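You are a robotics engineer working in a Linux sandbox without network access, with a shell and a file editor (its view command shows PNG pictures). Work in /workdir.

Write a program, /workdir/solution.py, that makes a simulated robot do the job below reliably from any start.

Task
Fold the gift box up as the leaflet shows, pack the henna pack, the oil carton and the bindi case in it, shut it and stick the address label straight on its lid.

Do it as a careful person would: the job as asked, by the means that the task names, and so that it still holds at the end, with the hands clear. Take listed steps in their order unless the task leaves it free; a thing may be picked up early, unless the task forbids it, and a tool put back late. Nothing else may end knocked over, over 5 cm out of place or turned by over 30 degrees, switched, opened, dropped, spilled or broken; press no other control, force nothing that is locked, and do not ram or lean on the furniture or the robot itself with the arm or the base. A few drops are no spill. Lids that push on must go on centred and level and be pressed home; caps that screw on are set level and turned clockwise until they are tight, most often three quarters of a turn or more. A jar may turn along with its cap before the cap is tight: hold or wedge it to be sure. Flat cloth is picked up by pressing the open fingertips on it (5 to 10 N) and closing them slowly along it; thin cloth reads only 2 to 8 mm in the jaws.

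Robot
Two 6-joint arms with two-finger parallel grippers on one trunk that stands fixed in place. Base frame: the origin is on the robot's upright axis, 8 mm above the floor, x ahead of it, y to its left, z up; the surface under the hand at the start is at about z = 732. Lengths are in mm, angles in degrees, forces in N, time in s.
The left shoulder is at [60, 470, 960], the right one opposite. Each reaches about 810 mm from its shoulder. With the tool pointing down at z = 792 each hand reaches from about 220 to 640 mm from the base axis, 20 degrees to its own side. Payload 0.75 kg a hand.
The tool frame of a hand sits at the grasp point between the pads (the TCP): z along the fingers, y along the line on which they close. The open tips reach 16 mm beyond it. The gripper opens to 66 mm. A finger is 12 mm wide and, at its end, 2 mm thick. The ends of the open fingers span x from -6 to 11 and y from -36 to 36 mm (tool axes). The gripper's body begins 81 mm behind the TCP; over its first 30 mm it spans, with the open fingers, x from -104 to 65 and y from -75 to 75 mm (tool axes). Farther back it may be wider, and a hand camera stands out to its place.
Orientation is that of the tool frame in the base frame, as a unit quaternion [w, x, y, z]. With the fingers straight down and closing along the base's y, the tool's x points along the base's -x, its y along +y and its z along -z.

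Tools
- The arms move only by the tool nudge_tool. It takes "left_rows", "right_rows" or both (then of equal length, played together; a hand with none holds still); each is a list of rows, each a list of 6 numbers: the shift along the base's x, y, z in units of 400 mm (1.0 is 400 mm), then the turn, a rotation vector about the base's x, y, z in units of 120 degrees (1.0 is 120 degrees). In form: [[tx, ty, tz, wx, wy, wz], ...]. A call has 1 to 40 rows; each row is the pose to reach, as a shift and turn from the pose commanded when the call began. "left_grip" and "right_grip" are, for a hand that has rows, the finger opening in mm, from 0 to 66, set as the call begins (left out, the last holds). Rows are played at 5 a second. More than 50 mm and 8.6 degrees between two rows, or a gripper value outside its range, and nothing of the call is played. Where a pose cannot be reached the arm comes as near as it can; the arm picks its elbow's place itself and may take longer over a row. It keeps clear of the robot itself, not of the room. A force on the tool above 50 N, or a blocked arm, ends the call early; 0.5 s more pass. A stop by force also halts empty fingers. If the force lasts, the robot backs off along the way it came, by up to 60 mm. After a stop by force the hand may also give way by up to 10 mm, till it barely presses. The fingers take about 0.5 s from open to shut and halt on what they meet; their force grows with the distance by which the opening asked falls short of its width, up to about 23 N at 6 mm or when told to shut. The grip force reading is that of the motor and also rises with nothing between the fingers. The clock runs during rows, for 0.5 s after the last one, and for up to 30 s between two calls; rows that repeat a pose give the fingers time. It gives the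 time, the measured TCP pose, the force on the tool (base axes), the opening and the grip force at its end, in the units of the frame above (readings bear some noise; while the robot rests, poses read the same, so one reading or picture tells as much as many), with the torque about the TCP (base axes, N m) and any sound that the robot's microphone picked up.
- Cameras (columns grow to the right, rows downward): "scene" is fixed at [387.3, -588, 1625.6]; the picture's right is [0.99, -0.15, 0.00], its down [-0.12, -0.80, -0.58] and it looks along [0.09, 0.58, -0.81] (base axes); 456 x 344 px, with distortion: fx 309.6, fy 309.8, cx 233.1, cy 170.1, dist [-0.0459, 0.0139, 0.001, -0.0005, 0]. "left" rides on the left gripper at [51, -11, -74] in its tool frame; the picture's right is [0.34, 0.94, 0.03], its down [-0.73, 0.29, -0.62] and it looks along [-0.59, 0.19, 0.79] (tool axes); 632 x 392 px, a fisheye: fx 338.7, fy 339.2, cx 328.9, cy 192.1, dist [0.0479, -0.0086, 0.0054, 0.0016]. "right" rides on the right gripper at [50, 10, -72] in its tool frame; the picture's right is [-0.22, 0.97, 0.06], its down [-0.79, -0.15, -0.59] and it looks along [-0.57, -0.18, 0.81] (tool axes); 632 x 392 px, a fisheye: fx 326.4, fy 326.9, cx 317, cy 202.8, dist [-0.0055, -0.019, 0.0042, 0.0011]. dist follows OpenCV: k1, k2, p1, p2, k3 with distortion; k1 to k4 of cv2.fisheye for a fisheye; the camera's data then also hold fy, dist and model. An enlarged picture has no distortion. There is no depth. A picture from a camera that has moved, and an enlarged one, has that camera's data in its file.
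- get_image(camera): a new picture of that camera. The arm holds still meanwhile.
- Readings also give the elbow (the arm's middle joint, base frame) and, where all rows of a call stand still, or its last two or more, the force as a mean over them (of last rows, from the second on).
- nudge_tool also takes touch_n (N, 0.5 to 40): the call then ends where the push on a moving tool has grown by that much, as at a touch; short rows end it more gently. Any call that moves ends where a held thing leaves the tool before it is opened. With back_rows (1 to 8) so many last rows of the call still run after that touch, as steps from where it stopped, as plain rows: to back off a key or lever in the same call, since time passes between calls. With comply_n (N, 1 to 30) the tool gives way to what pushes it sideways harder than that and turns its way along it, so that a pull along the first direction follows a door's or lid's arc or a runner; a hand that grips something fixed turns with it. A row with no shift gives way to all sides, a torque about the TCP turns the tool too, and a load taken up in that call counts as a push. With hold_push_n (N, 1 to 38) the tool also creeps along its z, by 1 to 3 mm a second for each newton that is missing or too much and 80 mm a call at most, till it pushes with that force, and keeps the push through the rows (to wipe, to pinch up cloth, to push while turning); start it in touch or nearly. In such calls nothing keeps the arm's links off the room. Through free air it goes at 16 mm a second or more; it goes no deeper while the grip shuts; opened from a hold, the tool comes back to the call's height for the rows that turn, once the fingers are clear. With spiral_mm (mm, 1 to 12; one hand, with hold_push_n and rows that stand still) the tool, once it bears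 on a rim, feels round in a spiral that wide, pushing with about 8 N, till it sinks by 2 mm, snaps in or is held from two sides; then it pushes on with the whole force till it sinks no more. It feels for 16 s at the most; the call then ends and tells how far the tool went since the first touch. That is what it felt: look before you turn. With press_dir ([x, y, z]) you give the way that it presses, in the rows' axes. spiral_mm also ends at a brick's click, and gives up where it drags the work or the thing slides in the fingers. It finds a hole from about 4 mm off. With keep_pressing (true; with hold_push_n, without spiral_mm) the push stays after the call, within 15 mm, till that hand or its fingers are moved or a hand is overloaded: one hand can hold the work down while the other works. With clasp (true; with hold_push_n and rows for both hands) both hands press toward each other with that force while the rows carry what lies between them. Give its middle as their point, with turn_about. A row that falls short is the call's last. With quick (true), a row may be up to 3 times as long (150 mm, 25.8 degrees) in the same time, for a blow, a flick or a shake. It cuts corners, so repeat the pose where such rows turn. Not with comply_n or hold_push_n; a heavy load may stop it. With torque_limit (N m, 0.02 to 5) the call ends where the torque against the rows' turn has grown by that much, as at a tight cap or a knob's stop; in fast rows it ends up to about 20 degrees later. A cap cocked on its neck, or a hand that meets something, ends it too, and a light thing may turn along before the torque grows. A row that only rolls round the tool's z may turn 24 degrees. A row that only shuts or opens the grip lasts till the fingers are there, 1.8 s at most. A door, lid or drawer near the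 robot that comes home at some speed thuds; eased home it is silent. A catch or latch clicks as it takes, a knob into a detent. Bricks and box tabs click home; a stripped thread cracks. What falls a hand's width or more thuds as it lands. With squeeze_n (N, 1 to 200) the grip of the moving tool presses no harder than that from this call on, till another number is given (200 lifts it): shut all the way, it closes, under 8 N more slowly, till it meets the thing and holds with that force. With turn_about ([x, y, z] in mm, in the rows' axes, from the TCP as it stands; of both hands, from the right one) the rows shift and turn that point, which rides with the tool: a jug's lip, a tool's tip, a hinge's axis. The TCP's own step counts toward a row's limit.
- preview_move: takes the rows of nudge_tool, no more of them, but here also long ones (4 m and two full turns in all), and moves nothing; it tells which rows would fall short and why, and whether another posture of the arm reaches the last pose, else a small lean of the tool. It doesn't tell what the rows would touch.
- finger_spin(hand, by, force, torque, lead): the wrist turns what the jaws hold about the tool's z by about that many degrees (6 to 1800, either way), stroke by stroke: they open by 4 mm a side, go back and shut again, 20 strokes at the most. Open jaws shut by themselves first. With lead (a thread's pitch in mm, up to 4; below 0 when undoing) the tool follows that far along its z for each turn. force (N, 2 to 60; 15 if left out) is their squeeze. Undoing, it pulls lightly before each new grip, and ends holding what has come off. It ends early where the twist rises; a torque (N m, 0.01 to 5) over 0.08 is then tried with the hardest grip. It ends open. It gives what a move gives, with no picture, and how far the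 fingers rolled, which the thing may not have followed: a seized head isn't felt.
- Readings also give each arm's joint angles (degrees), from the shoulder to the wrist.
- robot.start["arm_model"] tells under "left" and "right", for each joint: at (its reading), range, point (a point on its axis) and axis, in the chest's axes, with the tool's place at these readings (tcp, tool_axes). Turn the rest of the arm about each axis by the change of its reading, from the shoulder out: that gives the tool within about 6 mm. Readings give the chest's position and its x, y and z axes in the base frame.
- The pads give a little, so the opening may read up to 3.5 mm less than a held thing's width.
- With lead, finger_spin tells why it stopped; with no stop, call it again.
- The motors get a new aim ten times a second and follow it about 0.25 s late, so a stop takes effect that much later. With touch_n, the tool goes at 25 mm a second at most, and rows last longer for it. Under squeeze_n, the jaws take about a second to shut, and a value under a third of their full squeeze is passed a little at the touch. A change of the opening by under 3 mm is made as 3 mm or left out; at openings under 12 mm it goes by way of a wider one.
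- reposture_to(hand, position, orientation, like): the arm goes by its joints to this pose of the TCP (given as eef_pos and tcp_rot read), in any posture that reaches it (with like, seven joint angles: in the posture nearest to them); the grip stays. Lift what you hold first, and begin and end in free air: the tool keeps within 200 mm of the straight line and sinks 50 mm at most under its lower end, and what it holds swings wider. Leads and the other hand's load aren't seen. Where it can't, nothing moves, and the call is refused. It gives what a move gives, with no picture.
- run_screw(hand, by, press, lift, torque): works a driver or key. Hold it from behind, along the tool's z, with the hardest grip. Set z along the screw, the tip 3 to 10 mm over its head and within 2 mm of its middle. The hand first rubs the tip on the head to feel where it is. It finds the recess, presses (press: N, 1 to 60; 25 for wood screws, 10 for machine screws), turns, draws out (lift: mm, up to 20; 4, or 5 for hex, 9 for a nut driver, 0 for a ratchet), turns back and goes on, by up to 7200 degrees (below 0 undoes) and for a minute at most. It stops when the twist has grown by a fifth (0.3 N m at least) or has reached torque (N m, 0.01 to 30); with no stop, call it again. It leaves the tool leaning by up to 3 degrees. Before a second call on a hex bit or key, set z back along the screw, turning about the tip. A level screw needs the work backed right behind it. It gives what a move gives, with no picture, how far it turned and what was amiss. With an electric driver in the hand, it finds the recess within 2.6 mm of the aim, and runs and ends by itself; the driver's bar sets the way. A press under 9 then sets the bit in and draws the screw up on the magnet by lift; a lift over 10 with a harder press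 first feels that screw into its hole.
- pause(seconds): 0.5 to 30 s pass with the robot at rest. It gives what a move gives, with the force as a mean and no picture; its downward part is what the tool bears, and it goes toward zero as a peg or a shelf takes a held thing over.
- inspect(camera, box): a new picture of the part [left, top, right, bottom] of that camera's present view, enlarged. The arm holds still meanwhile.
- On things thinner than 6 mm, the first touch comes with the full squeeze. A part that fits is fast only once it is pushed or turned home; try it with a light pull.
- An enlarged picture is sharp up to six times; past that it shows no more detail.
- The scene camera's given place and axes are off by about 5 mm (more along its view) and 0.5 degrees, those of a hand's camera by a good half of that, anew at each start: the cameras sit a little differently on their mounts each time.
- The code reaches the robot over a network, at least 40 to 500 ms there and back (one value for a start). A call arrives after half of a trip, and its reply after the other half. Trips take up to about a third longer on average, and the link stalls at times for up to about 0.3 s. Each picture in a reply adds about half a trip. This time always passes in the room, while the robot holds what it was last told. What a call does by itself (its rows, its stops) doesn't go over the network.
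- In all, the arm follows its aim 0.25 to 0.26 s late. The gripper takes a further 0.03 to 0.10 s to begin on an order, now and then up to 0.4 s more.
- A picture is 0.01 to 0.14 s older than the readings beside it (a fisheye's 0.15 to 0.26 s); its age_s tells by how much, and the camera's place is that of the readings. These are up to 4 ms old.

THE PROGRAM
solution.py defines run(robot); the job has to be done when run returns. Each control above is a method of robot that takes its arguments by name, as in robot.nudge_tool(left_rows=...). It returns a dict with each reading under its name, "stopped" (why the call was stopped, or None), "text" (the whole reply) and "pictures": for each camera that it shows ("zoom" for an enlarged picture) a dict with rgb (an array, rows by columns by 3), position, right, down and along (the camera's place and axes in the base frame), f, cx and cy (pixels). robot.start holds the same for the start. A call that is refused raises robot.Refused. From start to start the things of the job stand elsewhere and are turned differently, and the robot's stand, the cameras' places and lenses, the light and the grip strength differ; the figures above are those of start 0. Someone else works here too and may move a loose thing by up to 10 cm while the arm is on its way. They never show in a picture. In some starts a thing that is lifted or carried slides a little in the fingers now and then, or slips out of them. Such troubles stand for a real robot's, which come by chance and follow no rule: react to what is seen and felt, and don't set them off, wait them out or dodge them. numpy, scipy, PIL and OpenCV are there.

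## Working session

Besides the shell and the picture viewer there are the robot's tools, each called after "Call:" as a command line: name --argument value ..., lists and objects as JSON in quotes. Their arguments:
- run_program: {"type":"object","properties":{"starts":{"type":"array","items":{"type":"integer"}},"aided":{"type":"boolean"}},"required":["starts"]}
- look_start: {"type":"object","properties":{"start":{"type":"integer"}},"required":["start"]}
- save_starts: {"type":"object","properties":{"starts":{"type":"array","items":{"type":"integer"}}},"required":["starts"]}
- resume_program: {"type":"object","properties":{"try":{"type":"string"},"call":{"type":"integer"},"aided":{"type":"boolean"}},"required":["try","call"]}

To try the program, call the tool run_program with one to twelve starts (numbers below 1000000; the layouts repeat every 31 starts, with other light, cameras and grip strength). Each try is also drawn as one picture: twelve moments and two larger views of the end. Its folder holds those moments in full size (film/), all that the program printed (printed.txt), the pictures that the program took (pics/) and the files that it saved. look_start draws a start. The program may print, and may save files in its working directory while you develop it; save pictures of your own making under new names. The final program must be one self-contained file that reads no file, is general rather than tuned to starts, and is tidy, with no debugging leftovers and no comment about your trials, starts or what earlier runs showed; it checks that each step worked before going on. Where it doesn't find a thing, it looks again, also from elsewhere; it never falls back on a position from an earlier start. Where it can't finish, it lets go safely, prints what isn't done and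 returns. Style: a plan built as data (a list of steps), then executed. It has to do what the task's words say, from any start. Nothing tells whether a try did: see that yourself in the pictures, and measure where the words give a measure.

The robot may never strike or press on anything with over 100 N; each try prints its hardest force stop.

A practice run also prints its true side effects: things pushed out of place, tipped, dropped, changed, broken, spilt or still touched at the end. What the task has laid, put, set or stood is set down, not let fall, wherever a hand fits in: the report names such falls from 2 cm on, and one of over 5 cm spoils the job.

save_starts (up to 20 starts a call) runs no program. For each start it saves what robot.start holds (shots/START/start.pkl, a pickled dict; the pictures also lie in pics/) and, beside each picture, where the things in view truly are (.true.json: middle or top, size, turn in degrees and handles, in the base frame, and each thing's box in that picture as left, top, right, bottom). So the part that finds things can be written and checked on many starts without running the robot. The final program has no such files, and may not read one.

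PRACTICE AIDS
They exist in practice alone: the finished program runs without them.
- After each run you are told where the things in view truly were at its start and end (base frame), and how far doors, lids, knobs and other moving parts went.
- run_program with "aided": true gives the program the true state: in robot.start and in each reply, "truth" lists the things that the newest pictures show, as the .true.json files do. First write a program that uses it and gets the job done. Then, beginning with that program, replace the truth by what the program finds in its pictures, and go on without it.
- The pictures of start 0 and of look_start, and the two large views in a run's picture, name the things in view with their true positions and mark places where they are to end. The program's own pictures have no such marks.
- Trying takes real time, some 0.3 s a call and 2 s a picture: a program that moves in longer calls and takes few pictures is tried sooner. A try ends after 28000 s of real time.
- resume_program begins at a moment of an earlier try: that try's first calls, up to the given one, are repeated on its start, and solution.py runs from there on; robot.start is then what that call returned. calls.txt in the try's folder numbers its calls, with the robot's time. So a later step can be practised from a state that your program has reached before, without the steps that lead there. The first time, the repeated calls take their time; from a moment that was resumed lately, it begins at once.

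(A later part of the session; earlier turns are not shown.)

```bash
cd /workdir && cat src/56_fold.py
```

```text
    # ------------------------------------------------------------ folding

    def pin(self, hand, x, y, spread, lean, force=30.0):
        """Hold the box down with the spread fingertips."""
        r, edge = attitude(0, lean, -90), (10, 0, 0)
        self.rise(hand, 40)
        self.move(hand, [at((x, y, z), r, edge) for z in (90, CARD + 9)], 150, grip=spread)
        self.move(hand, [at((x, y, CARD), r, edge, down * UP) for down in (0, -force)], 30)

    def pry(self, hand, hinge, radius, inward, square, finger, angle, preloads, effort, sinking):
        """Start a flat panel's fold by the friction of one fingertip's lower corner on its cut edge."""
        def corner_first(a):
            return square @ rz(-np.sign(finger[1]) * np.interp(a, (20, 55), (11, 0)))

        edge, inward, r, preloads = hinge.behind(0, radius), vec(*inward), corner_first(0), self.firmness * vec(*preloads)
        for gap, height in ((4, 90), (1, 12)):
            outside = edge - gap * inward
            self.move(hand, [at(outside + z * UP, r, finger) for z in (height, 8)], 150, grip=66)
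            self.move(hand, [at(outside, r, finger), at(outside, r, finger, -6 * UP)], 25)
            if self.where(hand, finger)[2] > edge[2] - sinking:
                break
        else:
            raise Failed("the fingertip found no table beside the card")
        edge[2] = self.where(hand, finger)[2]
        for _ in range(4):
            self.move(hand, [at(edge, r, finger, share * preloads[0] * inward - down * UP)
                             for share, down in ((0, 6), (0.5, 7), (1, 6), (1, 5), (1, 4), (1, 3))], 15)
            given = (self.where(hand, finger) - edge) @ inward
            log('  set', self.where(hand, finger) - edge)  # DEV
            if given < 0.5:
                break
            if given > 14:
                raise Failed("the fingertip slid over the card")
            edge = edge + (given + 0.5) * inward
        hinge.point += edge - hinge.behind(0, radius)
        axis, path = np.cross(hinge.flat, hinge.square), [at(edge, r, finger, preloads[0] * inward - down * UP) for down in (2, 1)]
        for share in np.linspace(0, 1, int(angle / 2.5)):
            a = angle * (0.3 * share + 0.7 * share ** 2)
            preload = np.interp(a, (0.42 * angle, angle), preloads) * matrix_of(a * axis) @ inward
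            path.append(at(hinge.behind(a, radius), corner_first(a), finger, preload + effort * np.tanh(a / 15) * hinge.onward(a)))
        self.move(hand, path, 80, dwell=6)
        log('  miss', self.where(hand, finger) - hinge.behind(angle, radius))  # DEV
        slipped = (self.where(hand, finger) - hinge.behind(angle, radius)) @ inward > 5
        self.firmness = min(1.45, self.firmness + 0.25 * slipped)

    def raise_front(self):
        hand = self.near
        self.pin(OTHER[hand], 29, 10, 40, 45, force=35)
        hinge, r, finger = Hinge((-51.6, 29, CARD / 2), (-1, 0, 0)), attitude(9, 16, -90), (10, -33, 0)
        self.pry(hand, hinge, 52.1, (1, 0, 0), r, finger, 66, (17, 14), 4.5, 5)
        self.move(hand, [at(hinge.behind(50, 54), r, finger), at(hinge.behind(45, 66), r, finger)], 60)

    def crease_front(self):
        """Bend the front wall well past upright and hold it there, so that it springs back to about square."""
        hand, hinge, finger = self.near, Hinge((-51.6, 32, CARD / 2), (-1, 0, 0)), (8, -33, 0)
        self.pin(OTHER[hand], 45, 70, 66, 45)
        lean = np.clip((self.box[0][0] - 342) / 2, 4, 14)
        r = attitude(lean, 5, -90)
        self.move(hand, [at((-105, 32, 90), attitude(4, 5, -90), finger), at(hinge.behind(30, 70), r, finger)], 150, grip=66)
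        path = [at(hinge.behind(a, 44), attitude(max(0, lean - a / 8), min(22, 5 + a / 4), -90), finger, min(4.5, a / 15) * hinge.onward(a))
                for a in sweep(15, 140)]
        self.move(hand, [at(hinge.behind(10, 62), r, finger)] + path, 60)
        self.wait(10)
        r = attitude(0, 22, -90)
        self.move(hand, [at(hinge.behind(a, 46), r, finger, max(0, a - 100) / 10 * hinge.onward(a)) for a in sweep(125, 60)]
                  + [at((-80, 45, 80), r, finger)], 80)

    def raise_back(self):
        """Raise the back wall by the flap's side edge: pry it off the table, then wrap the pad round that edge."""
        hand, hinge, inward = self.near, Hinge((51.6, 72, CARD / 2), (1, 0, 0)), vec(0, -1, 0)
        tip, pad, radius = (10, 33, 0), (2, 33, -13), 163

        def wrapped(angle, wrap_angle, slant):
            along, onward = hinge.along(min(angle, 90)), hinge.onward(min(angle, 90))
            y = -inward * cos(wrap_angle) - onward * sin(wrap_angle)
            z = -along * cos(slant) - (onward * cos(wrap_angle) - inward * sin(wrap_angle)) * sin(slant)
            return np.column_stack([np.cross(y, z), y, z])

        def spot(a):
            wrap_angle, slant, preload = (np.interp(a, (7, 30, 60, 75, 90, 118), values) for values in
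                                          ((14, 25, 42, 58, 75, 80), (113, 90, 58, 46, 36, 34), (5, 4, 3, 2, 2, 1.5)))
            return at(hinge.behind(a, radius), wrapped(a, wrap_angle, slant), pad, preload * inward + 1.3 * hinge.onward(a))

        self.pin(OTHER[hand], 14, 10, 60, 45, force=34)
        r = wrapped(0, 8, 120)
        self.pry(hand, hinge, radius, inward, r, tip, 38, (6, 5), 1.3, 12)
        self.move(hand, [at(hinge.behind(30, radius) - 8 * inward, r, tip), at(spot(7)[0] - 8 * inward, spot(7)[1])])
        self.pin(OTHER[hand], -9, 70, 26, 52, force=34)
        self.move(hand, [spot(7)], 25)
        self.move(hand, [spot(a) for a in sweep(15, 118, 8)], 80)
        self.wait(8)
        hinge, r = Hinge((51.6, 58, CARD / 2), (1, 0, 0)), attitude(0, 32, -90)
        self.move(hand, [at(hinge.behind(a, 156), r, (10, 33, 0)) for a in sweep(110, 48)]
                  + [at(hinge.behind(48, 156) + (0, 100, 0), r, (10, 33, 0))], 120)

    def crease_back(self):
        hand, hinge, r = self.near, Hinge((51.6, 58, CARD / 2), (1, 0, 0)), attitude(0, 32, -90)
        self.pin(OTHER[hand], -8, 152, 26, 30)
        finger, first = (10, 25, 0), self.angles["back"] - 14
        self.move(hand, [at(hinge.behind(first, 156) + (0, y, 0), r, finger) for y in (110, 0)], 150, grip=50)
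        self.move(hand, [at(hinge.behind(a, 156), r, finger, 1.3 * hinge.onward(a)) for a in sweep(first, 147)], 90)
        self.wait(10)
        self.move(hand, [at(hinge.behind(a, 156), r, finger) for a in sweep(135, 72)] + [at((75, 130, 200), r)], 120)

    def fold_ears(self, hand):
        """Turn in the two ears of a side, and crease them together with the open fingers."""
        self.pin(OTHER[hand], 0, 110, 60, 38)
        for wall in ("back", "front"):
            if self.angles[f"{hand} {wall} ear"] < 45:
                self.turn_ear(hand, wall)
        r = attitude(0, 52, -90)
        self.move(hand, [at((0, 150, 35), r)], 120, grip=58, dwell=1)
        self.move(hand, [at((0, y, z), r, push=(0, -push, 0)) for y, z, push in ((125, 21, 0), (92, 20, 3))], 50)
        self.move(hand, [at((0, 48, 18), r, push=(0, -5, 0))], 40, grip=66)
        self.wait(11)
        self.move(hand, [at((0, 90, 22), r), at((0, 120, 26), r), at((0, 160, 80), r)], 80)

    def turn_ear(self, hand, wall):
        """The fingertips spiral inward and upward, so that their friction lifts the ear off the side strip."""
        upright, angle = Hinge((51.6, 85, CARD / 2), (1, 0, 0)), self.angles[wall]
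        m = vec(1 if wall == "back" else -1, 1, 1)

        def spot(a, effort=0.0, shift=(0, 0, 0)):
            hinge = Hinge(m * upright.behind(angle, np.interp(a, (0, 55), (12, 20)), 0), (0, 1, 0), m * upright.onward(angle))
            r = attitude(0, np.interp(a, (45, 115), (35, 55) if wall == "back" else (28, 40)), -90)
            return at(hinge.behind(a, np.interp(a, (-32, 0, 55), (42, 38, 31)), 5) + shift, r, push=effort * hinge.onward(a))

        self.move(hand, [spot(-32, shift=(0, y, z)) for y, z in ((35, 35), (0, 7))], 150, grip=0)
        self.move(hand, [spot(-15)] + [spot(a, effort=1.7) for a in sweep(0, 115, 15)], 70, dwell=5)
        self.move(hand, [spot(85), spot(85, shift=(0, 65, 20))], 120)

    def land_on_ears(self):
        """Lay the flanks of the left hand's open fingers on the two left ears."""
        r, flank = attitude(0, 72, -90), (14.3, 0, -32)
        self.move("left", [at((-15, 115, 90), r, flank), at((0, 93, 65), r, flank)], 120, grip=40)
        self.move("left", [at((2, 91, 63), r, flank)], grip=62, dwell=2)
        self.move("left", [at((2, 90, 53), r, flank), at((2, 90, 51), r, flank, -18 * UP)], 25)

    def draw_ears(self, last):
        """Draw the front and back walls upright by closing the fingers that lie on their ears."""
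        r, flank = attitude(0, 72, -90), (14.3, 0, -32)
        for width in sweep(62, last, 11)[1:]:
            self.move("left", [at((1.5, 89, 49), r, flank, -18 * UP)], 25, grip=width, dwell=1)

    def square_walls(self):
        self.land_on_ears()
        self.draw_ears(35)
        self.wait(3)

    def raise_side(self, hand):
        """Tip the box onto its back edge, set a pad under the side strip's end, put the box down and swing the strip up."""
        holder, hinge, pivot = OTHER[hand], Hinge((-25, 88.3, CARD / 2), (0, 1, 0)), vec(51.6, 0, 0)
        r, tip, pad = attitude(5, 16, -166), (2, -33, 0), (2, -33, -13)
        hold = self.take_wall(holder, 20 if holder in self.clicked else 35)
        self.move(holder, [at(*compose((pivot - ry(a) @ pivot, ry(a)), hold[:2])) for a in (5, 10, 15)], 30)
        self.move(hand, [at(hinge.behind(9, 120) + z * UP, r, pad) for z in (70, 0)], 150, grip=66)
        self.move(hand, [at(hinge.behind(9, 110), r, pad, -2.5 * hinge.along(9))], 25, dwell=1)
        self.press_down(holder, hold)
        self.move(hand, [at(hinge.behind(a, 109), r, pad, 1.2 * hinge.onward(a) - max(0, 4 - a / 20) * hinge.along(a))
                         for a in sweep(11, 96, 8)], 80)
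        self.wait(4)
        self.move(hand, [at(hinge.behind(a, 116), r, tip) for a in sweep(85, 60)] + [at((-22, 170, 125), r, tip)], 120)
        self.free_wall(holder)

    def roll_right_side(self):
        self.land_on_ears()
        self.stand_side("right")
        self.draw_ears(48)
        self.roll_side("right")
        self.pinch_side("right")

    def roll_left_side(self):
        self.press_down("right", self.take_wall("right", 12))
        self.stand_side("left")
        self.roll_side("left")
        self.free_wall("right")
        self.stand_by("right")
        self.pinch_side("left")

    def hooked(self, side):
        """Whether a side strip's end is already bent over."""
        return self.angles[side + " top"] + self.angles[side + " inner"] > 70

    def side_locked(self, side):
        """Whether a side wall was heard to click and is seen to stand."""
        square = {f"{side} {name}": 90 for name in ("outer", "top", "inner")}
        clicked, self.rig.heard_click = self.rig.heard_click, False
        if clicked:
            self.angles.update(square, **{f"{side} {wall} ear": 90 for wall in ("front", "back")}, front=89, back=89)
        if clicked and self.stands({side + " outer": 90}, 8):
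            self.clicked.add(side)
        else:
            self.survey(square)
        return side in self.clicked

    def take_wall(self, hand, height):
        """Pinch the hand's side wall if that is finished, or else the front wall."""
        if hand in self.clicked:
            self.stand_by(hand, -160)
            points, r = [(-3, 85, z) for z in (72, height)], attitude(14, 0, -180)
        else:
            hinge, angle = Hinge((-51.6, 42, CARD / 2), (-1, 0, 0)), self.angles["front"]
            points, r = [hinge.behind(angle, z, 0) for z in (72, height)], ry(angle - 90) @ attitude(0, 38, -90)
        self.move(hand, [at(points[0], r)], 120, grip=26)
        self.move(hand, [at(points[1], r)], 80)
        self.rig.grip(hand, 0)
        return at(points[1], r)

    def press_down(self, hand, hold):
        position, r, _ = hold
        self.move(hand, [hold] + [at(position - 3 * UP, r, push=down * UP) for down in (0, -21)], 30)

    def free_wall(self, hand):
        self.rig.move({hand: [(*self.arms[hand].tip, -5 * UP)]})
        self.rig.grip(hand, 38)
        self.rise(hand, 75)

    def stand_side(self, hand):
        """Push a raised, straight side strip upright with the back of the inner finger, and open the fingers."""
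        if self.hooked(hand):
            return
        r, outer = attitude(14, 12, -180), Hinge((-3, 88.3, CARD / 2), (0, 1, 0))
        self.move(hand, [at((-3, 192, 125), r), at(outer.behind(30, 122), r)], 150, grip=0)
        self.move(hand, [at(outer.behind(a, np.interp(a, (36, 72), (104, 102)), 5), r) for a in sweep(36, 72)], 60)
        self.move(hand, [at(outer.behind(88, 98, 5), r, (0, 26, 0))], 25, grip=52, dwell=1)

    def roll_side(self, hand):
        """Roll the strip's end over the ears and get the wall between the fingers."""
        if self.hooked(hand):
            r, pad, outer = attitude(11, 20, -172), (0, -33, -9), Hinge((-3, 88.3, CARD / 2), (0, 1, 0))
            self.move(hand, [at((-3, 148, z), r, pad) for z in (95, 44)], 150, grip=66)
            self.move(hand, [at(outer.behind(a, 53), r, pad, 2.5 * outer.onward(a)) for a in sweep(52, 88)], 60)
        else:
            r, finger, top = attitude(14, 12, -180), (0, 26, 0), Hinge((-3, 85, 56), (0, 0, 1), (0, -1, 0))
            self.move(hand, [at(top.behind(a, 42 - a / 30, 3), r, finger, 2 * top.onward(min(a, 90))) for a in sweep(0, 120)], 60)
        for width, z, out in ((42, 32, 9), (36, 24, 6)):
            self.move(hand, [at((-3, 90.5, z), attitude(14, out, -180), (0, -width / 2, 0), -2 * UP)], 25, grip=width)

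    def pinch_side(self, hand):
        """Pinch the wall at its foot, leaning inward so that the closing finger lifts the tab over the floor.

        Then rock the hand inward from new grips, which draws the inner wall down till its tab clicks.
        """
        def pinch(lean, push=0.0):
            return at((-3, 85, 12), attitude(14, lean, -180), push=-push * UP)

        inward = next((lean for lean in range(-10, -3) if self.arms[hand].reaches(self.placed(hand, pinch(lean))[:2], 1)), -3)
        self.move(hand, [at((-3, 90.5, 11), attitude(14, 0, -180), (0, -18, 0), -2 * UP)], 25)
        for lean, width in ((max(-6, inward), 30), (max(-8, inward), 26), (inward, 26)):
            self.move(hand, [at((-3, 91, 11.5), attitude(14, lean, -180), (0, -width / 2, 0))], 25, grip=width, dwell=1)
            self.move(hand, [pinch(lean)], 25, grip=0, dwell=5)
            if self.arms[hand].width < 10.5:
                break
        for outward in (3, 5, 6, 6):
            if self.rig.heard_click:
                break
            self.rig.grip(hand, 15)
            self.move(hand, [pinch(outward)], 60, dwell=1)
            self.rig.grip(hand, 0)
            self.move(hand, [pinch(outward, 10)] + [pinch(inward, push) for push in (20, 20, 20, 5)], 30)
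        self.rig.grip(hand, 30)
        self.move(hand, [at((-3, 85, 66), attitude(14, -4, -180))], 80)
```

```bash
cd /workdir && cat src/60_pack.py src/65_label.py; cat dev/full.py; cat V S R
```

```text
    # ------------------------------------------------------------ packing

    def way_in(self, slot, along, width=30):
        """Waypoints that bring a gift to its slot, tilted so that the hand clears the walls and the open lid."""
        x, y, roll, tilt, slide = slot
        r = attitude(tilt, 0, roll) @ ry(along) if roll == -90 else attitude(8, tilt, roll)
        low = vec(x, y, CARD + 4 + GRASP_HEIGHT + width / 2 * abs(sin(tilt)))
        return ([at(point, attitude(15, 0, roll) @ ry(along * (roll == -90))) for point in ((-30, 185, 100), (-25, 60, 100))]
                + [at(low - distance * r[:, 2] + (shift, 0, 0), r) for distance, shift in ((70, slide), (35, slide), (12, 0), (0, 0), (0, slide))])

    def best_grasp(self, gift, slot):
        """The most upright fingertip pose that takes a gift by its long sides, and its lean along the gift."""
        arm, obstacles, found = self.arms["left"], self.obstacles(), []
        leans = [along for along in ((0, -8, 8, -16, 16) if slot[2] == -90 else (8, 0, 16))
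                 if all(arm.reaches(self.placed("left", waypoint)[:2]) for waypoint in self.way_in(slot, along))]
        for turn, along, across in itertools.product((0, 180), leans, (0, -6, 6, -12, 12, -18, 18)):
            rotation = gift.pose[1] @ rz(turn) @ rx(across) @ ry(along) @ DOWN
            position = gift.pose[0] + (GRASP_HEIGHT - gift.size[2] / 2 + abs(sin(across)) * gift.size[1] / 2) * UP
            way = [(position + z * UP, rotation) for z in (0, 40, 80)]
            if all(arm.reaches(pose, 2) for pose in way):
                cramped = max(0, 10 - min(clearance(pose, obstacles) for pose in way))
                found.append((abs(along - leans[0]) + 2 * abs(across) + 3 * cramped + abs(arm.joints_for(way[0])[5] + 60) / 40, way[0], along))
        if not found:
            raise Failed(f"the {gift.name} is out of reach")
        return min(found, key=lambda entry: entry[0])[1:]

    def approach(self, name, slot):
        """Bring the open fingers over a gift; if it is no longer under them, find it anew."""
        gift = self.find(name)
        for _ in range(3):
            if self.in_box(name):
                raise Failed(f"the {name} lies in the box already")
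            (position, rotation), along = self.best_grasp(gift, slot)
            self.travel("left", (position, rotation), 90)
            self.rig.move({"left": [(position + 40 * UP, rotation)]}, 120, dwell=1)
            seen, (share,) = fit_block([self.rig.look("left")], gift, (3, 3, 0.01, 0.01, 0.01, 3, 0.01, 0.01, 0.01))
            log('  hover', seen.pose[0] - gift.pose[0], share)  # DEV
            if share > 0.3 and np.linalg.norm(seen.pose[0] - gift.pose[0]) < 5:
                break
            before, gift = gift, self.find(name)
            if np.linalg.norm(before.pose[0] - gift.pose[0]) < 4:
                self.travel("left", (position, rotation), 90)
                break
        return gift, (position, rotation), along

    def in_box(self, name):
        return name in self.things and np.all(np.abs(apply(invert(self.box), self.things[name].pose[0])[:2]) < (52, 88))

    def holds(self, gift):
        return gift.size[1] - 7 < self.arms["left"].width < gift.size[1] + 13

    def watch_box(self):
        """Set the right hand's camera on the box; gives a test of whether the box is still where it was."""
        self.move("right", [at((-15, 270, 150), attitude(10, 28, -90))], 150, grip=66, dwell=1)
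        view = self.rig.look("right")
        state = refine_box([view], self.box, self.angles, [])
        edges = Edges(view, *state)
        shown = edges.evidence(*state) > 0

        def unmoved():
            edges.view = self.rig.look("right")
            log('  watch %.0f of %d' % (edges.evidence(*state)[shown].sum(), shown.sum()))  # DEV
            return edges.evidence(*state)[shown].sum() >= 0

        return unmoved

    def pack(self, name, slot):
        if self.better_place(FOR_PACKING):
            self.make_room(FOR_PACKING)
        box_unmoved = self.watch_box()
        gift, (position, rotation), along = self.approach(name, slot)
        above = position + 80 * UP, rotation
        self.rig.move({"left": [(position + 30 * UP, rotation)]}, 100, {"left": min(66, gift.size[1] + 21)}, 1)
        self.rig.move({"left": [(position, rotation)]}, 50, dwell=1)
        self.rig.move({"left": [(position, rotation)]}, grips={"left": 0}, dwell=6, squeeze_n=GENTLE_GRIP)
        if not self.holds(gift):
            raise Failed(f"the fingers missed the {name}")
        try:
            self.rig.move({"left": [above]})
            self.put(gift, slot, along, box_unmoved)
        except Failed:
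            if self.holds(gift) and name in self.things:
                self.travel("left", above, 90, load=gift.size[0])
                self.rig.move({"left": [above, (position + 2 * UP, rotation)]}, 60)
            raise

    def put(self, gift, slot, along, box_unmoved):
        arm = self.arms["left"]
        width = arm.width + 1
        way = self.way_in(slot, along, width)
        self.travel("left", self.placed("left", way[0]), 90, load=gift.size[0])
        if not box_unmoved():
            raise Failed("the box has moved")
        for path, speed in ((way[:1], 100), (way[1:4], 100), (way[4:], 40)):
            self.move("left", path, speed, dwell=1)
            if not self.holds(gift):
                del self.things[gift.name]
                raise Failed(f"the {gift.name} slipped out of the fingers")
            if np.linalg.norm(arm.tip[0] - arm.goal[0]) > 12:
                self.move("left", way[3::-1], 60)
                raise Failed(f"something is in the {gift.name}'s way")
        self.rig.grip("left", np.hypot(width, gift.size[2]) + 2.5, squeeze_n=200)
        del self.things[gift.name]
        self.move("left", way[3:4], 40)
        self.move("left", way[2::-1], 140)

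    def packed(self, name):
        """Whether a gift's colour shows in the box."""
        views, size = self.survey({}), USUAL_SIZES[name]
        inside = apply(self.box, list(itertools.product(range(-46, 47, 2), range(-76, 77, 2), (CARD + size[2],))))
        card = apply(self.box, list(itertools.product((50,), range(-60, 61, 10), range(40, 111, 10))))
        areas = [4 * np.nansum(sample(tinted(view, name, card), view.project(inside))) for view in views]
        log('  packed', name, vec(*areas) / size[0] / size[1])  # DEV
        return self.in_box(name) or max(areas) > 0.15 * size[0] * size[1]

    # ------------------------------------------------------------ shutting

    def lid_crease(self, point, flat, lid=None):
        pose = panel_poses(self.angles if lid is None else dict(self.angles, lid=lid))["lid"]
        return Hinge(apply(pose, vec(*point, CARD / 2)), pose[1] @ vec(*flat, 0), pose[1] @ UP), pose[1] @ ry(90)

    def twist(self, starts, hinge, r, radius, angle):
        """Take a free panel, which stands at its start angle, in each hand; then bend them over in turn."""
        def spot(a, back=0.0):
            return at(hinge.behind(a, radius, 0), matrix_of(a * np.cross(hinge.flat, hinge.square)) @ r, (2, 0, back - 6))

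        for hand, start in starts.items():
            self.move(hand, [spot(start, 50)], 140, grip=40)
            self.move(hand, [spot(start)], 80)
            self.rig.grip(hand, 0)
        held = {}
        for hand, start in starts.items():
            angles = [a for a in sweep(start, angle, 5) if self.can_follow(hand, [spot(a)])]
            held[hand] = angles[-1]
            self.move(hand, [spot(a) for a in angles], 60)
            self.wait(11)
            self.move(hand, [spot(a) for a in angles[::-1] if a > 0.41 * held[hand]], 80)
        for hand, angle in held.items():
            self.move(hand, [spot(KEPT_SHARE * angle)], 80)
            self.rig.grip(hand, 20)
            self.move(hand, [spot(KEPT_SHARE * angle, 50), spot(0, 50)], 100)

    def bend_wings(self):
        hinge, lid = self.lid_crease((174, 77), (0, 1))
        self.move(HANDS, [at((20, 150, 180), attitude(0, 21, -90))], 150)
        self.twist({hand: self.angles[hand + " wing"] for hand in HANDS}, hinge, lid @ attitude(0, 21, -90), 32, 126)
        self.move(HANDS, [at((30, 160, 170), attitude(0, 25, -90))], 150)

    def crease_wings(self):
        """Fold both wings on with one fingertip each, and close the other fingers on the lid's back."""
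        def spot(a, width, back=0.0):
            return at(hinge.behind(a, 29), lid @ attitude(0, 68, -90), (-5, -width / 2, back))

        (hinge, lid), first = self.lid_crease((168, 77), (0, 1)), min(self.angles[hand + " wing"] for hand in HANDS)
        self.move(HANDS, [at((30, 160, 170), attitude(0, 25, -90)), spot(first, 36, 32)], 140, grip=36)
        self.move(HANDS, [spot(first, 36, 8)] + [spot(a, 36) for a in sweep(first, 115)], 50)
        for a, width in ((127, 26), (140, 21.5), (152, 16.5)):
            self.move(HANDS, [spot(a, width)], 50, grip=width)
        self.wait(10)
        position, r, _ = spot(a, width)
        self.move(HANDS, [at(position + (-6, 8, 0), r)], 50, grip=50)
        self.move(HANDS, [at(position + (-10, 60, 15), r)], 80)

    def pin_wall(self, hand):
        """Hold the box down by a side wall's top, clear of the lid's way."""
        r, edge = attitude(0, 37, 0), (2, 2, 0)
        self.move(hand, [at((0, 86, z), r, edge) for z in (95, 64)], 150, grip=0, dwell=1)
        self.move(hand, [at((0, 86, 56), r, edge, down * UP) for down in (0, -21)], 30)

    def bend_flap(self):
        hand, (hinge, lid) = self.near, self.lid_crease((202.6, 63), (1, 0))
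        self.pin_wall(OTHER[hand])
        self.move(hand, [at((0, 160, 190), attitude(0, 45, 20))], 150)
        self.twist({hand: self.angles["flap"]}, hinge, lid @ attitude(0, 66, 90), 27, 100)
        self.move(hand, [at((0, 160, 190), attitude(0, 45, 20))], 150)

    def shut_lid(self):
        """Swing the lid down with one fingertip on its back and one bending the flap just enough to pass the front wall.

        The flap keeps its spring, which holds the lid shut.
        """
        def astride(lid, flap, force, width=29, back=0.0):
            hinge, axes = self.lid_crease((202.6, 35), (1, 0), lid)
            return at(hinge.behind(flap, 27), axes @ attitude(-8 - lid / 4.5, 14, -90), (2, -width / 2, back), -force * hinge.flat)

        def on_top(lid, force, above=0.0):
            hinge, _ = self.lid_crease((181, 35), (1, 0), lid)
            return at(hinge.behind(0, 0) + above * UP, attitude(4, 6, -90), (2, 18, 0), -force * UP)

        hand, lid, flap = self.near, self.angles["lid"], self.angles["flap"]
        if lid > 60:
            raise Failed("something in the box keeps the lid from closing")
        self.pin_wall(OTHER[hand])
        self.move(hand, [at((20, 130, 215), attitude(0, 25, -90)), astride(lid, flap, 0, 34, 32)], 140, grip=34)
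        self.move(hand, [astride(lid, flap, 0, 34, 8)] + [astride(lid, a, (a - flap) / 12, 34) for a in sweep(flap, 100)], 50)
        self.move(hand, [astride(lid, 100, 4)], grip=29)
        self.move(hand, [astride(a, np.interp(a, (30, 55), (100, 112)), 5) for a in sweep(lid, 72, 5)], 60)
        self.move(hand, [astride(72, 100, 0)], 40)
        self.move(hand, [on_top(75, 2)], 80, grip=36)
        self.move(hand, [on_top(a, 3) for a in sweep(80, 90, 5)] + [on_top(90, 9)], 40)
        self.pressed_home = self.arms[hand].tip[0][2] - self.arms[hand].goal[0][2] < 3.5
        self.wait(15)
        self.move(hand, [on_top(90, 0), on_top(90, 0, 60)], 40)

    def is_shut(self):
        """Whether the lid was felt to go all the way down and is seen to stay there."""
        pressed_home, self.pressed_home = self.pressed_home, False
        if pressed_home:
            self.angles.update({"flap": 88, "left wing": 89, "right wing": 89})
            if self.stands({"lid": 91}, 15):
                return True
        self.survey({"lid": 50, "flap": 70})
        return False

    # ------------------------------------------------------------ the label

    def peel_label(self):
        """Hook the label's free end upward with one fingertip, pinch it and peel it off the feeder."""
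        self.rest(HANDS)
        edge, hinge = compose(self.find(LABEL).pose, (vec(-15, 0, 0), np.eye(3))), Hinge((0, 0, 0), (-1, 0, 0))

        def spot(point, width, angle=0):
            """Till the label has risen, the hook goes no deeper than keeps the other finger above the feeder."""
            depth = np.interp(angle, (25, 58), (min(10, 66 * sin(lean) - 3), 10))
            return at(point, attitude(lean, 0, -90), (2, -width / 2, -depth))

        lean = 9
        self.travel("right", self.placed("right", spot((-20, 0, 45), 66), edge), 105)
        for lean in (15, 12, 9, 7, 5):
            if self.rig.would_reach("right", self.placed("right", spot((-34, 0, 0), 66), edge)):
                break
        self.move("right", [spot((-31, 0, z), 66) for z in (25, 1)], 60, dwell=1, frame=edge)
        self.move("right", [spot(hinge.behind(a, 23 - a / 40, 0), 66, a) for a in sweep(0, 58)], 25, dwell=1, frame=edge)
        for width, dwell in ((44, 0), (22, 0), (0, 4)):
            self.move("right", [spot(hinge.behind(58, 21.5, 0), width, 58)], 55, width, dwell, edge)
        self.move("right", [spot(point, 0, 58) for point in ((0, 0, 45), (15, 0, 75), (25, 0, 110))], 30, frame=edge)

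    def holds_label(self):
        """Hold the label aslant over the lid, and see with the other hand's camera how it sits in the fingers."""
        self.things.pop(LABEL, None)
        over = self.placed("right", at((0, 0, LID_HEIGHT + 58), attitude(42, 0, -90)))
        self.travel("right", over, 150)
        self.rig.move({"right": [over]}, dwell=1)
        guess = Block(LABEL, (apply(self.arms["right"].tip, (2, 0, 22.6)), self.box[1] @ ry(48)), USUAL_SIZES[LABEL])
        views = []
        for point, r in (((45, 105, 140), attitude(-12, 25, -105)), ((90, 85, 150), attitude(-12, 18, -130))):
            self.move("left", [at(point, r)], 150, grip=66, dwell=1)
            views.append(self.rig.look("left"))
        self.stand_by("left")
        label, shares = fit_block(views, guess, (4, 4, 1, 0.01, 4, 8, 3, 3, 0.01), (30, 20, 12, 8, 5, 4))
        log('  in hand', shares, apply(invert(guess.pose), label.pose[0]), turn_of(guess.pose[1].T @ label.pose[1]))  # DEV
        if shares.mean() > 0.42:
            self.things[LABEL] = label
        return LABEL in self.things

    def stick_label(self):
        """Set the label's far end on the lid, lay it down, pin that end, let go and press the rest on."""
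        hinge, (centre, axes) = Hinge((LID_MIDDLE + 39, 0, LID_HEIGHT), (-1, 0, 0)), self.things[LABEL].pose
        pinch, r = self.unplaced("right", self.arms["right"].tip, (centre, axes))
        r = ry(48) @ rz(atan2(r[1, 2], r[0, 2])) @ ry(-48) @ attitude(42, 0, -90)
        path = [hinge.behind(a, 39 - pinch[0] - (48 - a) / 20, 0) + (0, pinch[1], 0) for a in sweep(48, 8)]
        self.move("right", [at(point, r) for point in [path[0] + 8 * UP] + path], 30)
        pressing, edge = attitude(-10, 55, -90), (10, 0, 0)

        def press(x, above=0.0, force=0.0):
            return at((LID_MIDDLE + x, 0, LID_HEIGHT + above), pressing, edge, -force * UP)

        self.move("left", [at((25, 120, 130), pressing, edge), press(27, 10)], 140, grip=0)
        self.move("left", [press(27), press(27, 0, 7)], 30, dwell=2)
        self.move("right", [at(path[-1], r, (0, -5, 0))], 30, grip=10, dwell=2)
        self.move("right", [at(path[-1] + shift, r, (0, -5, 0)) for shift in ((-20, 0, 6), (-25, 20, 40))], 35)
        self.stand_by("right")
        for x in sweep(32, -32, 13):
            self.move("left", [press(x, 12), press(x), press(x, 0, 6), press(x, 0, 6), press(x), press(x, 12)], 40)

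    def label_sits(self):
        """Whether the label is seen to lie straight in the middle of the lid."""
        self.survey({"lid": 91})
        self.rest("right")
        views = list(itertools.islice(self.look_round("left", apply(self.box, (LID_MIDDLE, 0, LID_HEIGHT)), 210), 2))
        guess = search_block(views, LABEL, USUAL_SIZES[LABEL], self.box[0][2] + LID_HEIGHT, self.box[0], 60)
        label, shares = fit_block(views, guess, (4, 4, 1, 1, 2, 5, 0.01, 0.01, 0.01), (6, 4, 4))
        position, _ = pose = compose(invert(self.box), label.pose)
        log('  label', shares, position, yaw_of(pose))  # DEV
        return shares.mean() > 0.5 and np.hypot(position[0] - LID_MIDDLE, position[1]) < 15 and abs(wrap(yaw_of(pose), 180)) < 8
FIRST,STOP=None,99
def tbox(): return true_box(Dev.truth,Dev.fresh,Dev.truth['gift box']['centre'][2]-1.5)
_survey=Job.survey
def _s(job,expected):
    q=Dev.quiet; Dev.quiet=True
    try: return _survey(job,expected)
    finally:
        Dev.quiet=q
        if 'gift box' in Dev.truth:
            b,A=tbox(); b=compose(job.G,b)
            log('  seen',job.box[0][:2].round(),'%.1f'%yaw_of(job.box),'err',(job.box[0]-b[0])[:2].round(1),'%.1f'%(yaw_of(job.box)-yaw_of(b)),' '.join('%s %.0f/%.0f'%(SHORT[TNAME[k]],v,A.get(k,-99)) for k,v in job.angles.items() if k in TNAME and (k in expected or abs(v-A.get(k,v))>4)))
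        else: log('  seen',job.box[0][:2].round(),'%.1f'%yaw_of(job.box),' '.join('%s %.0f'%(SHORT[TNAME[k]],v) for k,v in job.angles.items() if k in expected or k in('front','back','lid')))
Job.survey=_s
_find=Job.find
def _f(job,name):
    q=Dev.quiet; Dev.quiet=True
    try: b=_find(job,name)
    finally: Dev.quiet=q
    if name in Dev.truth:
        t=true_block(name); p=compose(job.G,t.pose); log('  found',name,'err',apply(invert(p),b.pose[0]).round(1),'%.1f'%wrap(yaw_of(b.pose)-yaw_of(p),180),(b.size-t.size).round(1))
    return b
Job.find=_f
def experiment(job):
    plan=make_plan(job); Dev.quiet=not hasattr(job,'step')
    for i in range(getattr(job,'step',0) if FIRST is None else FIRST,min(STOP,len(plan))):
        job.step=i; checkpoint('s%d'%i); log('####',i,plan[i].title)
        try: carry_out(job,plan[i])
        except Failed as e:
            log('FAILED',i,traceback.format_exc()); print('FAILED',i,e)
            if job.box: snap('failed')
            return
        if i==0:
            Dev.quiet=False
            if Dev.truth: job.G=compose(job.box,invert(tbox()[0]))
    job.step=i+1; checkpoint('s%d'%(i+1)); snap('end'); job.rest(HANDS); print('OK')
#!/bin/bash
# verbose log of steps a..b of a run: ./V 067_start4 11 12
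cd /workdir; D=$(ls -d runs/${1}* | head -1); awk -v a=$2 -v b=${3:-$2} '/^####/{s=$2} s>=a&&s<=b' $D/log.txt | grep -v "^  File\|^    \|  survey\|^$" | sed "s/\['stops so far[^']*'\]//" | cut -c1-${4:-190}
#!/bin/bash
# summary of a batch: ./S 056 [pattern]
cd /workdir; for d in $(ls -dv runs/${1}*); do echo "== ${d#runs/} $(grep '^== check' $d/log.txt | tail -1 | cut -d' ' -f3-9)"; grep -E "${2:-^(CHECK|FAILED|Failed|.*Error|solution.Failed|__main__.Failed)}" $d/log.txt | cut -c1-${3:-170}; done; date +%H:%M
#!/bin/bash
# step summary of a run
/workdir/S $1 "^(####|CHECK|FAILED|<.*Failed|.*Failed:|.*Error|  seen|  found|  packed|  label|  in hand|  lid|  place|  hover)" ${2:-170}
```

```bash
cd /workdir && ./V 090_start46 24 24 220 | cut -c1-260 | head -80
```

```text
#### 24 shut the lid
#578 L [2 84 65] e[-2.6 1.7 -3.5] F[-2 1 2] w0 | Lfe=89 Lbe=89 
#579 L [2 84 57] e[-1.7 0.9 -3 ] F[2 1 23] w0 | Lfe=90 Lbe=90 
#580 L [2 84 57] e[-1.7 1 -3.1] F[0 -0 21] w0 R [49 -40 197] e[-1.4 0.8 0.5] F[-7 -8 -2] w34 | Lfe=89 Lbe=89 
#581 L [2 84 57] e[-1.7 1 -3.1] F[0 1 21] w0 R [40 -33 147] e[-0.8 0.1 -0.7] F[1 1 6] w34 | lid=2 flap=104 
#582 L [2 84 57] e[-1.7 1 -3.1] F[0 0 23] w0 R [38 -33 148] e[-0.2 -0.2 -1.3] F[5 5 4] w29 | flap=105 
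#583 L [2 84 57] e[-1.8 1 -3 ] F[5 -1 21] w0 R [-33 -32 68] e[0.2 0.2 1.2] F[-3 2 4] w29 | lid=72 flap=117 Lw=88 Rw=88 
#584 L [2 84 57] e[-1.8 1.3 -3 ] F[-2 -1 15] w0 R [-38 -32 69] e[-0.1 0.2 0.9] F[1 3 -2] w29 | box[385,-5,739] flap=105 Lo=89 
#585 L [2 84 57] e[-1.8 1.4 -3 ] F[-3 0 15] w0 R [-40 -33 74] e[-0.1 2.3 1.7] F[-4 -5 3] w36 | F=89 lid=73 flap=101 
#586 L [2 84 57] e[-1.8 1.3 -3 ] F[-2 -1 14] w0 R [-43 -33 54] e[-2.3 -0.3 -2.9] F[-0 0 8] w36 | lid=92 flap=88 Lw=89 
#588 L [2 84 57] e[-1.8 1.3 -3.1] F[-2 -0 16] w0 R [-43 -33 114] e[-1.6 1.3 -1.2] F[-1 -1 -2] w36 | lid=91 
  seen [385.  -4.] -0.1 err [ 0.1 -0.6] -0.3 lid 110/91 Lo 95/90 Rt 90/86
  seen [384.  -4.] -0.2 err [-0.2 -0.7] -0.4 lid 110/91 flap 70/88 Lo 95/90 Rt 90/86
CHECK FAILED shut the lid
TROUBLE Traceback (most recent call last):
<run_path>.Failed: something in the box keeps the lid from closing
#606 L [-16 177 128] e[-1.2 -0.1 -0.1] F[3 -3 -2] w66 | box[385,-6,739] B=91 Lo=90 Rw=89 
#607 L [-16 177 129] e[-1.5 0 -0.9] F[2 -1 -2] w66 |  
#608 L [-23 191 167] e[-0.7 -0.1 -0.7] F[1 -1 -3] w66 |  
#609 R [-15 -175 129] e[-0.4 0.1 0.3] F[0 0 -3] w66 |  
#610 R [-15 -175 130] e[-0.3 0.6 0.5] F[-1 1 -3] w66 |  
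#611 R [-22 -189 168] e[0.7 0.5 0.9] F[-1 0 -4] w66 |  
  seen [384.  -4.] 0.0 err [-0.5 -0.5] -0.2 lid 105/91 flap 55/88 Lo 95/90 Rt 90/86
CHECK FAILED shut the lid
FAILED 24 Traceback (most recent call last):
<run_path>.Failed: its check failed
  snap 1 failed box[385, -6, 739] y0 t0 F=89? B=91? lid=91? flap=88? Lfe=89 Lbe=89? Lo=90 Lt=89 Li=90 Lw=89 Rfe=89 Rbe=89? Ro=90 Rt=86 Ri=94 Rw=89
END box[385, -6, 739] y0 t0 F=89? B=91? lid=91? flap=88? Lfe=89 Lbe=89? Lo=90 Lt=89 Li=90 Lw=89 Rfe=89 Rbe=89? Ro=90 Rt=86 Ri=94 Rw=89
```

```bash
cd /workdir && ./V 090_start45 13 15 230 | head -70
```

```text
#### 13 make room to fold the left side wall
  seen [379.  47.] 0.9 err [ 0.1 -0.4] -0.1 Rw 0/-11 Rt 90/81 Ri 90/98
  place [375.     0.   748.66] 0 cost 0 now 3
  place [375.     0.   748.66] 0 cost 0 now 3
== checkpoint s14 call 305 t 696 cpu 29 box[383, 50, 750] y1 t0 F=89? B=89? Lfe=92 Lbe=92? Rfe=89 Rbe=89 Ro=90 Rt=81 Ri=98 Rw=-11
#### 14 raise the left side wall
#306 R [-15 -175 125] e[-0.9 -2.1 -0.6] F[-0 -0 -1] w66 | F=89 B=89 Lfe=92 Lbe=92 Rfe=89 
#307 R [-3 -85 72] e[-2.1 0.6 0.7] F[-4 -7 -0] w26 |  
#308 R [-3 -85 20] e[-1.8 0.7 -0.7] F[1 1 2] w26 |  
#309 R [-3 -85 20] e[-1.5 -0.1 -1.1] F[-2 -3 2] w8 | Rfe=90 Rbe=90 Ri=99 
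#310 R [4 -85 33] e[0.5 -1.1 -0.1] F[-5 -7 0] w8 | box[386,49,764] t15 Rfe=89 Rbe=89 
#311 L [-18 172 16] e[-0.9 1.4 -1.2] F[-0 0 2] w66 |  
#312 L [-18 162 14] e[-0.7 -2.3 -0.1] F[-3 4 2] w66 | box[387,49,764] Rfe=90 Rbe=90 
#313 R [-3 -85 17] e[1.8 -0.3 1.5] F[1 1 24] w8 | box[387,49,751] y0 t0 Lo=8 Lt=5 Li=4 
#314 L [-18 44 107] e[-1 0.6 -2.8] F[-4 6 0] w66 R [-3 -85 17] e[2 -0.4 1.5] F[1 1 22] w8 | box[387,49,752] t1 Lt=10 Li=8 Rt=82 Ri=98 
#316 L [-16 139 134] e[-0 -0.1 -0.4] F[4 -4 -0] w66 R [-3 -85 17] e[2.1 -0.3 1.3] F[2 4 26] w8 | box[387,49,750] t0 Lt=11 Li=1 Rt=83 
#317 R [-1 -85 18] e[0 -0.2 1 ] F[0 1 -1] w8 | box[387,49,751] 
#318 R [-1 -85 18] e[0.4 0.1 1.1] F[-0 0 -1] w38 | box[388,50,750] Rfe=89 Rbe=89 Rt=82 Ri=97 
#319 R [-1 -85 75] e[0.6 -0.1 -0.2] F[-1 -0 -3] w38 | Lt=1 
  seen [385.  47.] 0.4 err [ 0.4 -0.7] 0.0 Lo 51/50 Rw 0/-11 Rt 90/82 Ri 90/97
== checkpoint s15 call 328 t 750 cpu 31 box[388, 50, 750] y0 t0 F=89? B=89? Lfe=92 Lbe=92? Lo=50 Lt=1 Li=1 Rfe=89 Rbe=89? Ro=90 Rt=82 Ri=97 Rw=-11
#### 15 roll in the left side wall
#329 R [-15 -175 125] e[0.1 -0.1 -1.5] F[-5 -2 -0] w66 | Lo=50 
#330 R [-3 -85 72] e[-3.1 -0.3 0.7] F[-4 -6 1] w26 |  
#331 R [-3 -85 12] e[-1.5 0.5 0.6] F[1 1 1] w26 |  
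#332 R [-3 -85 12] e[-1.4 0.5 0.3] F[0 0 2] w8 | Rfe=90 Rbe=90 Rt=83 Ri=98 
#333 R [-3 -85 9] e[-1.1 0.9 2.9] F[0 -1 24] w8 | box[387,50,750] 
#334 L [-3 195 61] e[-0.7 -0.4 -0.8] F[-0 -1 1] w0 R [-3 -85 9] e[-1.1 0.9 2.8] F[0 0 24] w8 | box[388,50,750] 
#335 L [-3 125 97] e[-0 1.7 -2.2] F[-2 4 1] w0 R [-3 -85 9] e[-1.1 0.9 2.8] F[-0 1 24] w8 | Lo=71 Lt=2 Li=2 Ri=97 
#336 L [-2 122 94] e[0.4 1.4 -1.4] F[-4 4 1] w51 R [-3 -85 9] e[-1.1 0.9 2.8] F[0 -1 23] w8 | Lo=84 Lt=4 Li=3 
#337 L [-2 76 34] e[-0.1 -0.7 0.3] F[-1 -0 5] w52 R [-3 -85 9] e[-1.1 0.8 2.7] F[-2 -1 23] w8 | Lo=89 Lt=98 Li=17 
#338 L [-3 70 35] e[0.9 2.2 -1.3] F[-1 5 4] w42 R [-3 -85 9] e[-1.1 0.8 2.7] F[-2 -1 23] w8 | Li=22 Rt=84 
#339 L [-3 73 26] e[0.4 -0.8 0.4] F[0 -0 -0] w36 R [-3 -85 9] e[-1 0.6 3.1] F[-2 -2 4] w8 | Li=36 ['stopped in row 2 (left hand): the held thing left the tool; the comman']
#340 L [-3 73 26] e[0.7 -0.2 -0.2] F[1 -2 3] w36 R [-3 -85 9] e[-1 0.8 2.8] F[-2 0 23] w8 | Lfe=91 Lbe=91 Li=38 
#341 R [-4 -84 12] e[-0.6 -0.2 0.5] F[0 -2 -1] w8 | box[387,50,750] 
#342 R [-4 -84 12] e[-0.9 -0.3 0.5] F[-1 -3 0] w38 | Lfe=90 Lbe=90 Rfe=89 Rbe=89 Rt=83 Ri=96 
#343 R [-4 -84 75] e[-0.6 0.2 -0.7] F[0 -1 -3] w38 |  
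#344 R [-4 -84 75] e[-0.8 -0.2 -0.6] F[1 -1 -2] w38 |  
#345 R [-15 -175 125] e[0.7 0.3 1 ] F[4 3 -1] w38 | Lfe=89 Lbe=89 
#346 L [-3 73 11] e[-0.5 -0.1 0.4] F[-2 3 4] w36 | Li=51 
#347 L [-3 76 10] e[-0.5 -2.1 1.8] F[-2 4 2] w30 | box[387,48,750] Li=59 
#348 L [-3 85 12] e[1.1 -3.3 3.7] F[2 -5 -1] w9 | box[388,47,752] t1 Lfe=90 Lbe=90 Lo=90 Lt=70 Li=110 
#349 L [-3 85 12] e[0.6 -1.9 3.5] F[1 -4 -2] w15 | box[388,47,750] t0 Li=108 
#350 L [-3 85 12] e[0.4 -0.4 0.6] F[3 -5 -3] w15 | box[388,48,750] y-1 
#351 L [-3 85 12] e[0.5 -0 0.8] F[3 -5 -1] w10 | box[388,51,751] 
#352 L [-3 85 12] e[-1.2 -0.2 1.8] F[-1 4 4] w10 | box[387,49,752] y0 t1 Li=110 
#353 L [-3 85 12] e[-0.9 -0.4 2.4] F[-2 3 -0] w15 | box[389,51,751] t0 Lt=69 Li=106 
#354 L [-3 85 12] e[-0 0.5 0.4] F[2 -5 -3] w14 | box[389,52,750] Lfe=89 Lbe=89 Lt=71 Li=105 
#355 L [-3 85 12] e[-0.2 1.1 0.3] F[1 -2 0] w10 | box[389,53,751] Lfe=90 Lbe=90 Li=107 
#356 L [-3 85 12] e[-0.3 2.3 0.5] F[-3 4 2] w10 | box[389,51,751] t1 Lt=69 Li=111 
#357 L [-3 85 12] e[0.2 1.6 1.1] F[1 1 0] w16 | box[390,53,750] t0 Lfe=91 Lbe=91 Li=106 
#358 L [-3 85 12] e[0.3 0.2 0.8] F[3 -4 -3] w15 | box[390,52,750] Lfe=89 Lbe=89 Lt=71 Li=104 
#359 L [-3 85 12] e[0.3 1 1 ] F[2 -2 -0] w10 | box[390,52,751] Lfe=90 Lbe=90 Li=107 
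#360 L [-3 85 12] e[-0 1.6 1.7] F[0 3 2] w10 | box[390,51,752] y1 t1 Lt=69 Li=111 
#361 L [-3 85 12] e[-0.2 1.2 2.7] F[-1 4 0] w14 | box[390,51,751] t0 Lt=70 Li=108 
#362 L [-3 85 12] e[0.1 0.8 0.2] F[3 -5 -3] w13 | box[391,52,750] y0 Li=107 
#363 L [-3 85 12] e[-0.2 1.2 0.3] F[1 -2 0] w10 | box[390,53,751] Lt=71 
#364 L [-3 85 12] e[0 2.3 0.8] F[-1 4 3] w10 | box[391,51,752] t1 Lt=68 Li=112 
#365 L [-3 85 12] e[0.1 0.3 1.6] F[0 1 -1] w31 | box[391,55,750] t0 Lfe=89 Lbe=89 Lo=88 Lt=69 Li=93 
#366 L [-3 85 66] e[0.6 0.2 -0.1] F[3 -5 -2] w30 | box[391,67,771] y-2 t13 Lo=86 Lt=65 Li=78 
  seen [385.  47.] 0.4 err [-21.3 -28.8] -35.4 Lfe 94/88 Lbe 93/88 Lo 51/53 Lt 0/56 Li 0/63 Rw 0/-11 Rt 90/83 Ri 90/96
FAILED 15 Traceback (most recent call last):
<run_path>.Failed: the box does not look as it should
  snap 1 failed box[384, 60, 804] y34 t88 F=89 B=89? Lfe=88 Lbe=88 Lo=53 Lt=56 Li=63 Rfe=89 Rbe=89? Ro=90 Rt=83? Ri=96 Rw=-11?
END box[384, 60, 804] y34 t88 F=89 B=89? Lfe=88 Lbe=88 Lo=53 Lt=56 Li=63 Rfe=89 Rbe=89? Ro=90 Rt=83? Ri=96 Rw=-11?
```

```bash
cd /workdir && ./V 090_start65 3 3 230 | head -40
```

```text
#### 3 make room to fold
  seen [286. -49.] -6.7 err [-0.6  0.7] 0.1 
  place [369.  -35.  744.9] -12 cost 33 now 279
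#76 L [30 125 13] e[0.1 -0.7 -0.9] F[1 -1 1] w0 R [30 -125 13] e[-0.3 0 0.7] F[1 1 2] w0 | box[294,-52,746] y-7 t0 
#77 L [30 125 4] e[-0.2 -0.5 -1.3] F[-0 1 11] w0 R [30 -125 4] e[-0.6 -0.5 -0.2] F[0 -0 14] w0 |  
#78 L [122 146 3] e[-83.3 -22.5 -0.4] F[6 -5 1] w0 R [99 -103 4] e[-67.9 -21.7 1 ] F[1 1 1] w0 | box[298,-51,746] ['stops so far: 1, the hardest at 50 N', 'stopped in row 10 (right hand): the force on the tool passed its limit']
TROUBLE Traceback (most recent call last):
<run_path>.Failed: a hand ran into something
#79 L [39 123 6] e[-2.2 2.2 -0.4] F[1 -1 -2] w0 |  
#80 L [40 123 7] e[-1.6 2.3 -0.2] F[1 -1 -2] w20 |  
#81 L [46 117 47] e[-3.3 2.6 0 ] F[1 -2 -4] w20 |  
#82 R [32 -124 8] e[0.4 0.1 -0.6] F[1 1 -3] w0 |  
#83 R [32 -124 9] e[1.2 0.6 0.1] F[1 2 -3] w20 |  
#84 R [38 -116 49] e[-0.3 -2 -1.8] F[-1 -0 -3] w20 |  
  place [369.  -35.  744.9] -12 cost 33 now 279
CHECK FAILED make room to fold
#85 R [38 -116 75] e[1.3 -2.3 -1.4] F[-0 0 -2] w20 |  
#86 R [-15 -175 125] e[1.1 0 0.6] F[2 5 -1] w20 |  
#87 L [46 117 75] e[-4 3 -1.1] F[0 -0 -2] w20 |  
#88 L [-15 175 125] e[-4 1.1 0.4] F[3 -4 -1] w20 |  
#89 L [-15 175 125] e[-6.1 3.2 -1 ] F[-2 1 -2] w66 R [-15 -175 125] e[0.3 -0.9 0.1] F[2 2 -2] w66 |  
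#92 R [-60 -45 150] e[0.7 -2 -3.1] F[-0 -5 0] w66 |  
#94 R [-15 -175 125] e[-0.3 -0.5 0.2] F[2 4 -2] w66 |  
  seen [290. -49.] -7.4 err [-0.5  0.3] 0.1 
  place [369.  -35.  744.9] -12 cost 33 now 261
#95 L [30 125 13] e[-2.1 -0.8 -0.7] F[1 -0 2] w0 R [30 -125 13] e[-0.4 -2.8 -1.5] F[1 -0 1] w0 |  
#96 L [30 125 4] e[-3.2 0.5 -1.2] F[0 -2 12] w0 R [30 -125 4] e[-0.4 -2.7 -0.2] F[-2 -1 14] w0 |  
#97 L [117 146 3] e[-87.4 -21.6 -0.4] F[3 -4 3] w0 R [97 -103 4] e[-66.7 -24.8 0.8] F[0 1 2] w0 |  ['stops so far: 2, the hardest at 50 N', 'stopped in row 10 (right hand): the force on the tool passed its limit']
TROUBLE Traceback (most recent call last):
<run_path>.Failed: a hand ran into something
#98 L [30 124 6] e[-0.5 0.9 -2 ] F[0 -1 -3] w0 |  
#99 L [30 124 7] e[-0.1 0.4 -0.1] F[1 -1 -2] w20 | box[299,-51,746] y-8 
#100 L [36 118 47] e[0 0.8 -0.3] F[0 -1 -3] w20 |  
#101 R [30 -127 8] e[0.9 1.8 0.1] F[1 1 -3] w0 |  
#102 R [30 -127 9] e[1.2 1.3 -0.9] F[0 -0 -3] w20 |  
#103 R [36 -120 49] e[0.8 -0.6 -1.8] F[-0 -1 -3] w20 |  
  place [369.  -35.  744.9] -12 cost 33 now 261
CHECK FAILED make room to fold
#104 R [36 -120 75] e[1.3 -1.1 -1.5] F[-0 -0 -4] w20 |  
#105 R [-15 -175 125] e[1.5 -0.6 -0.6] F[1 3 -1] w20 |  
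```

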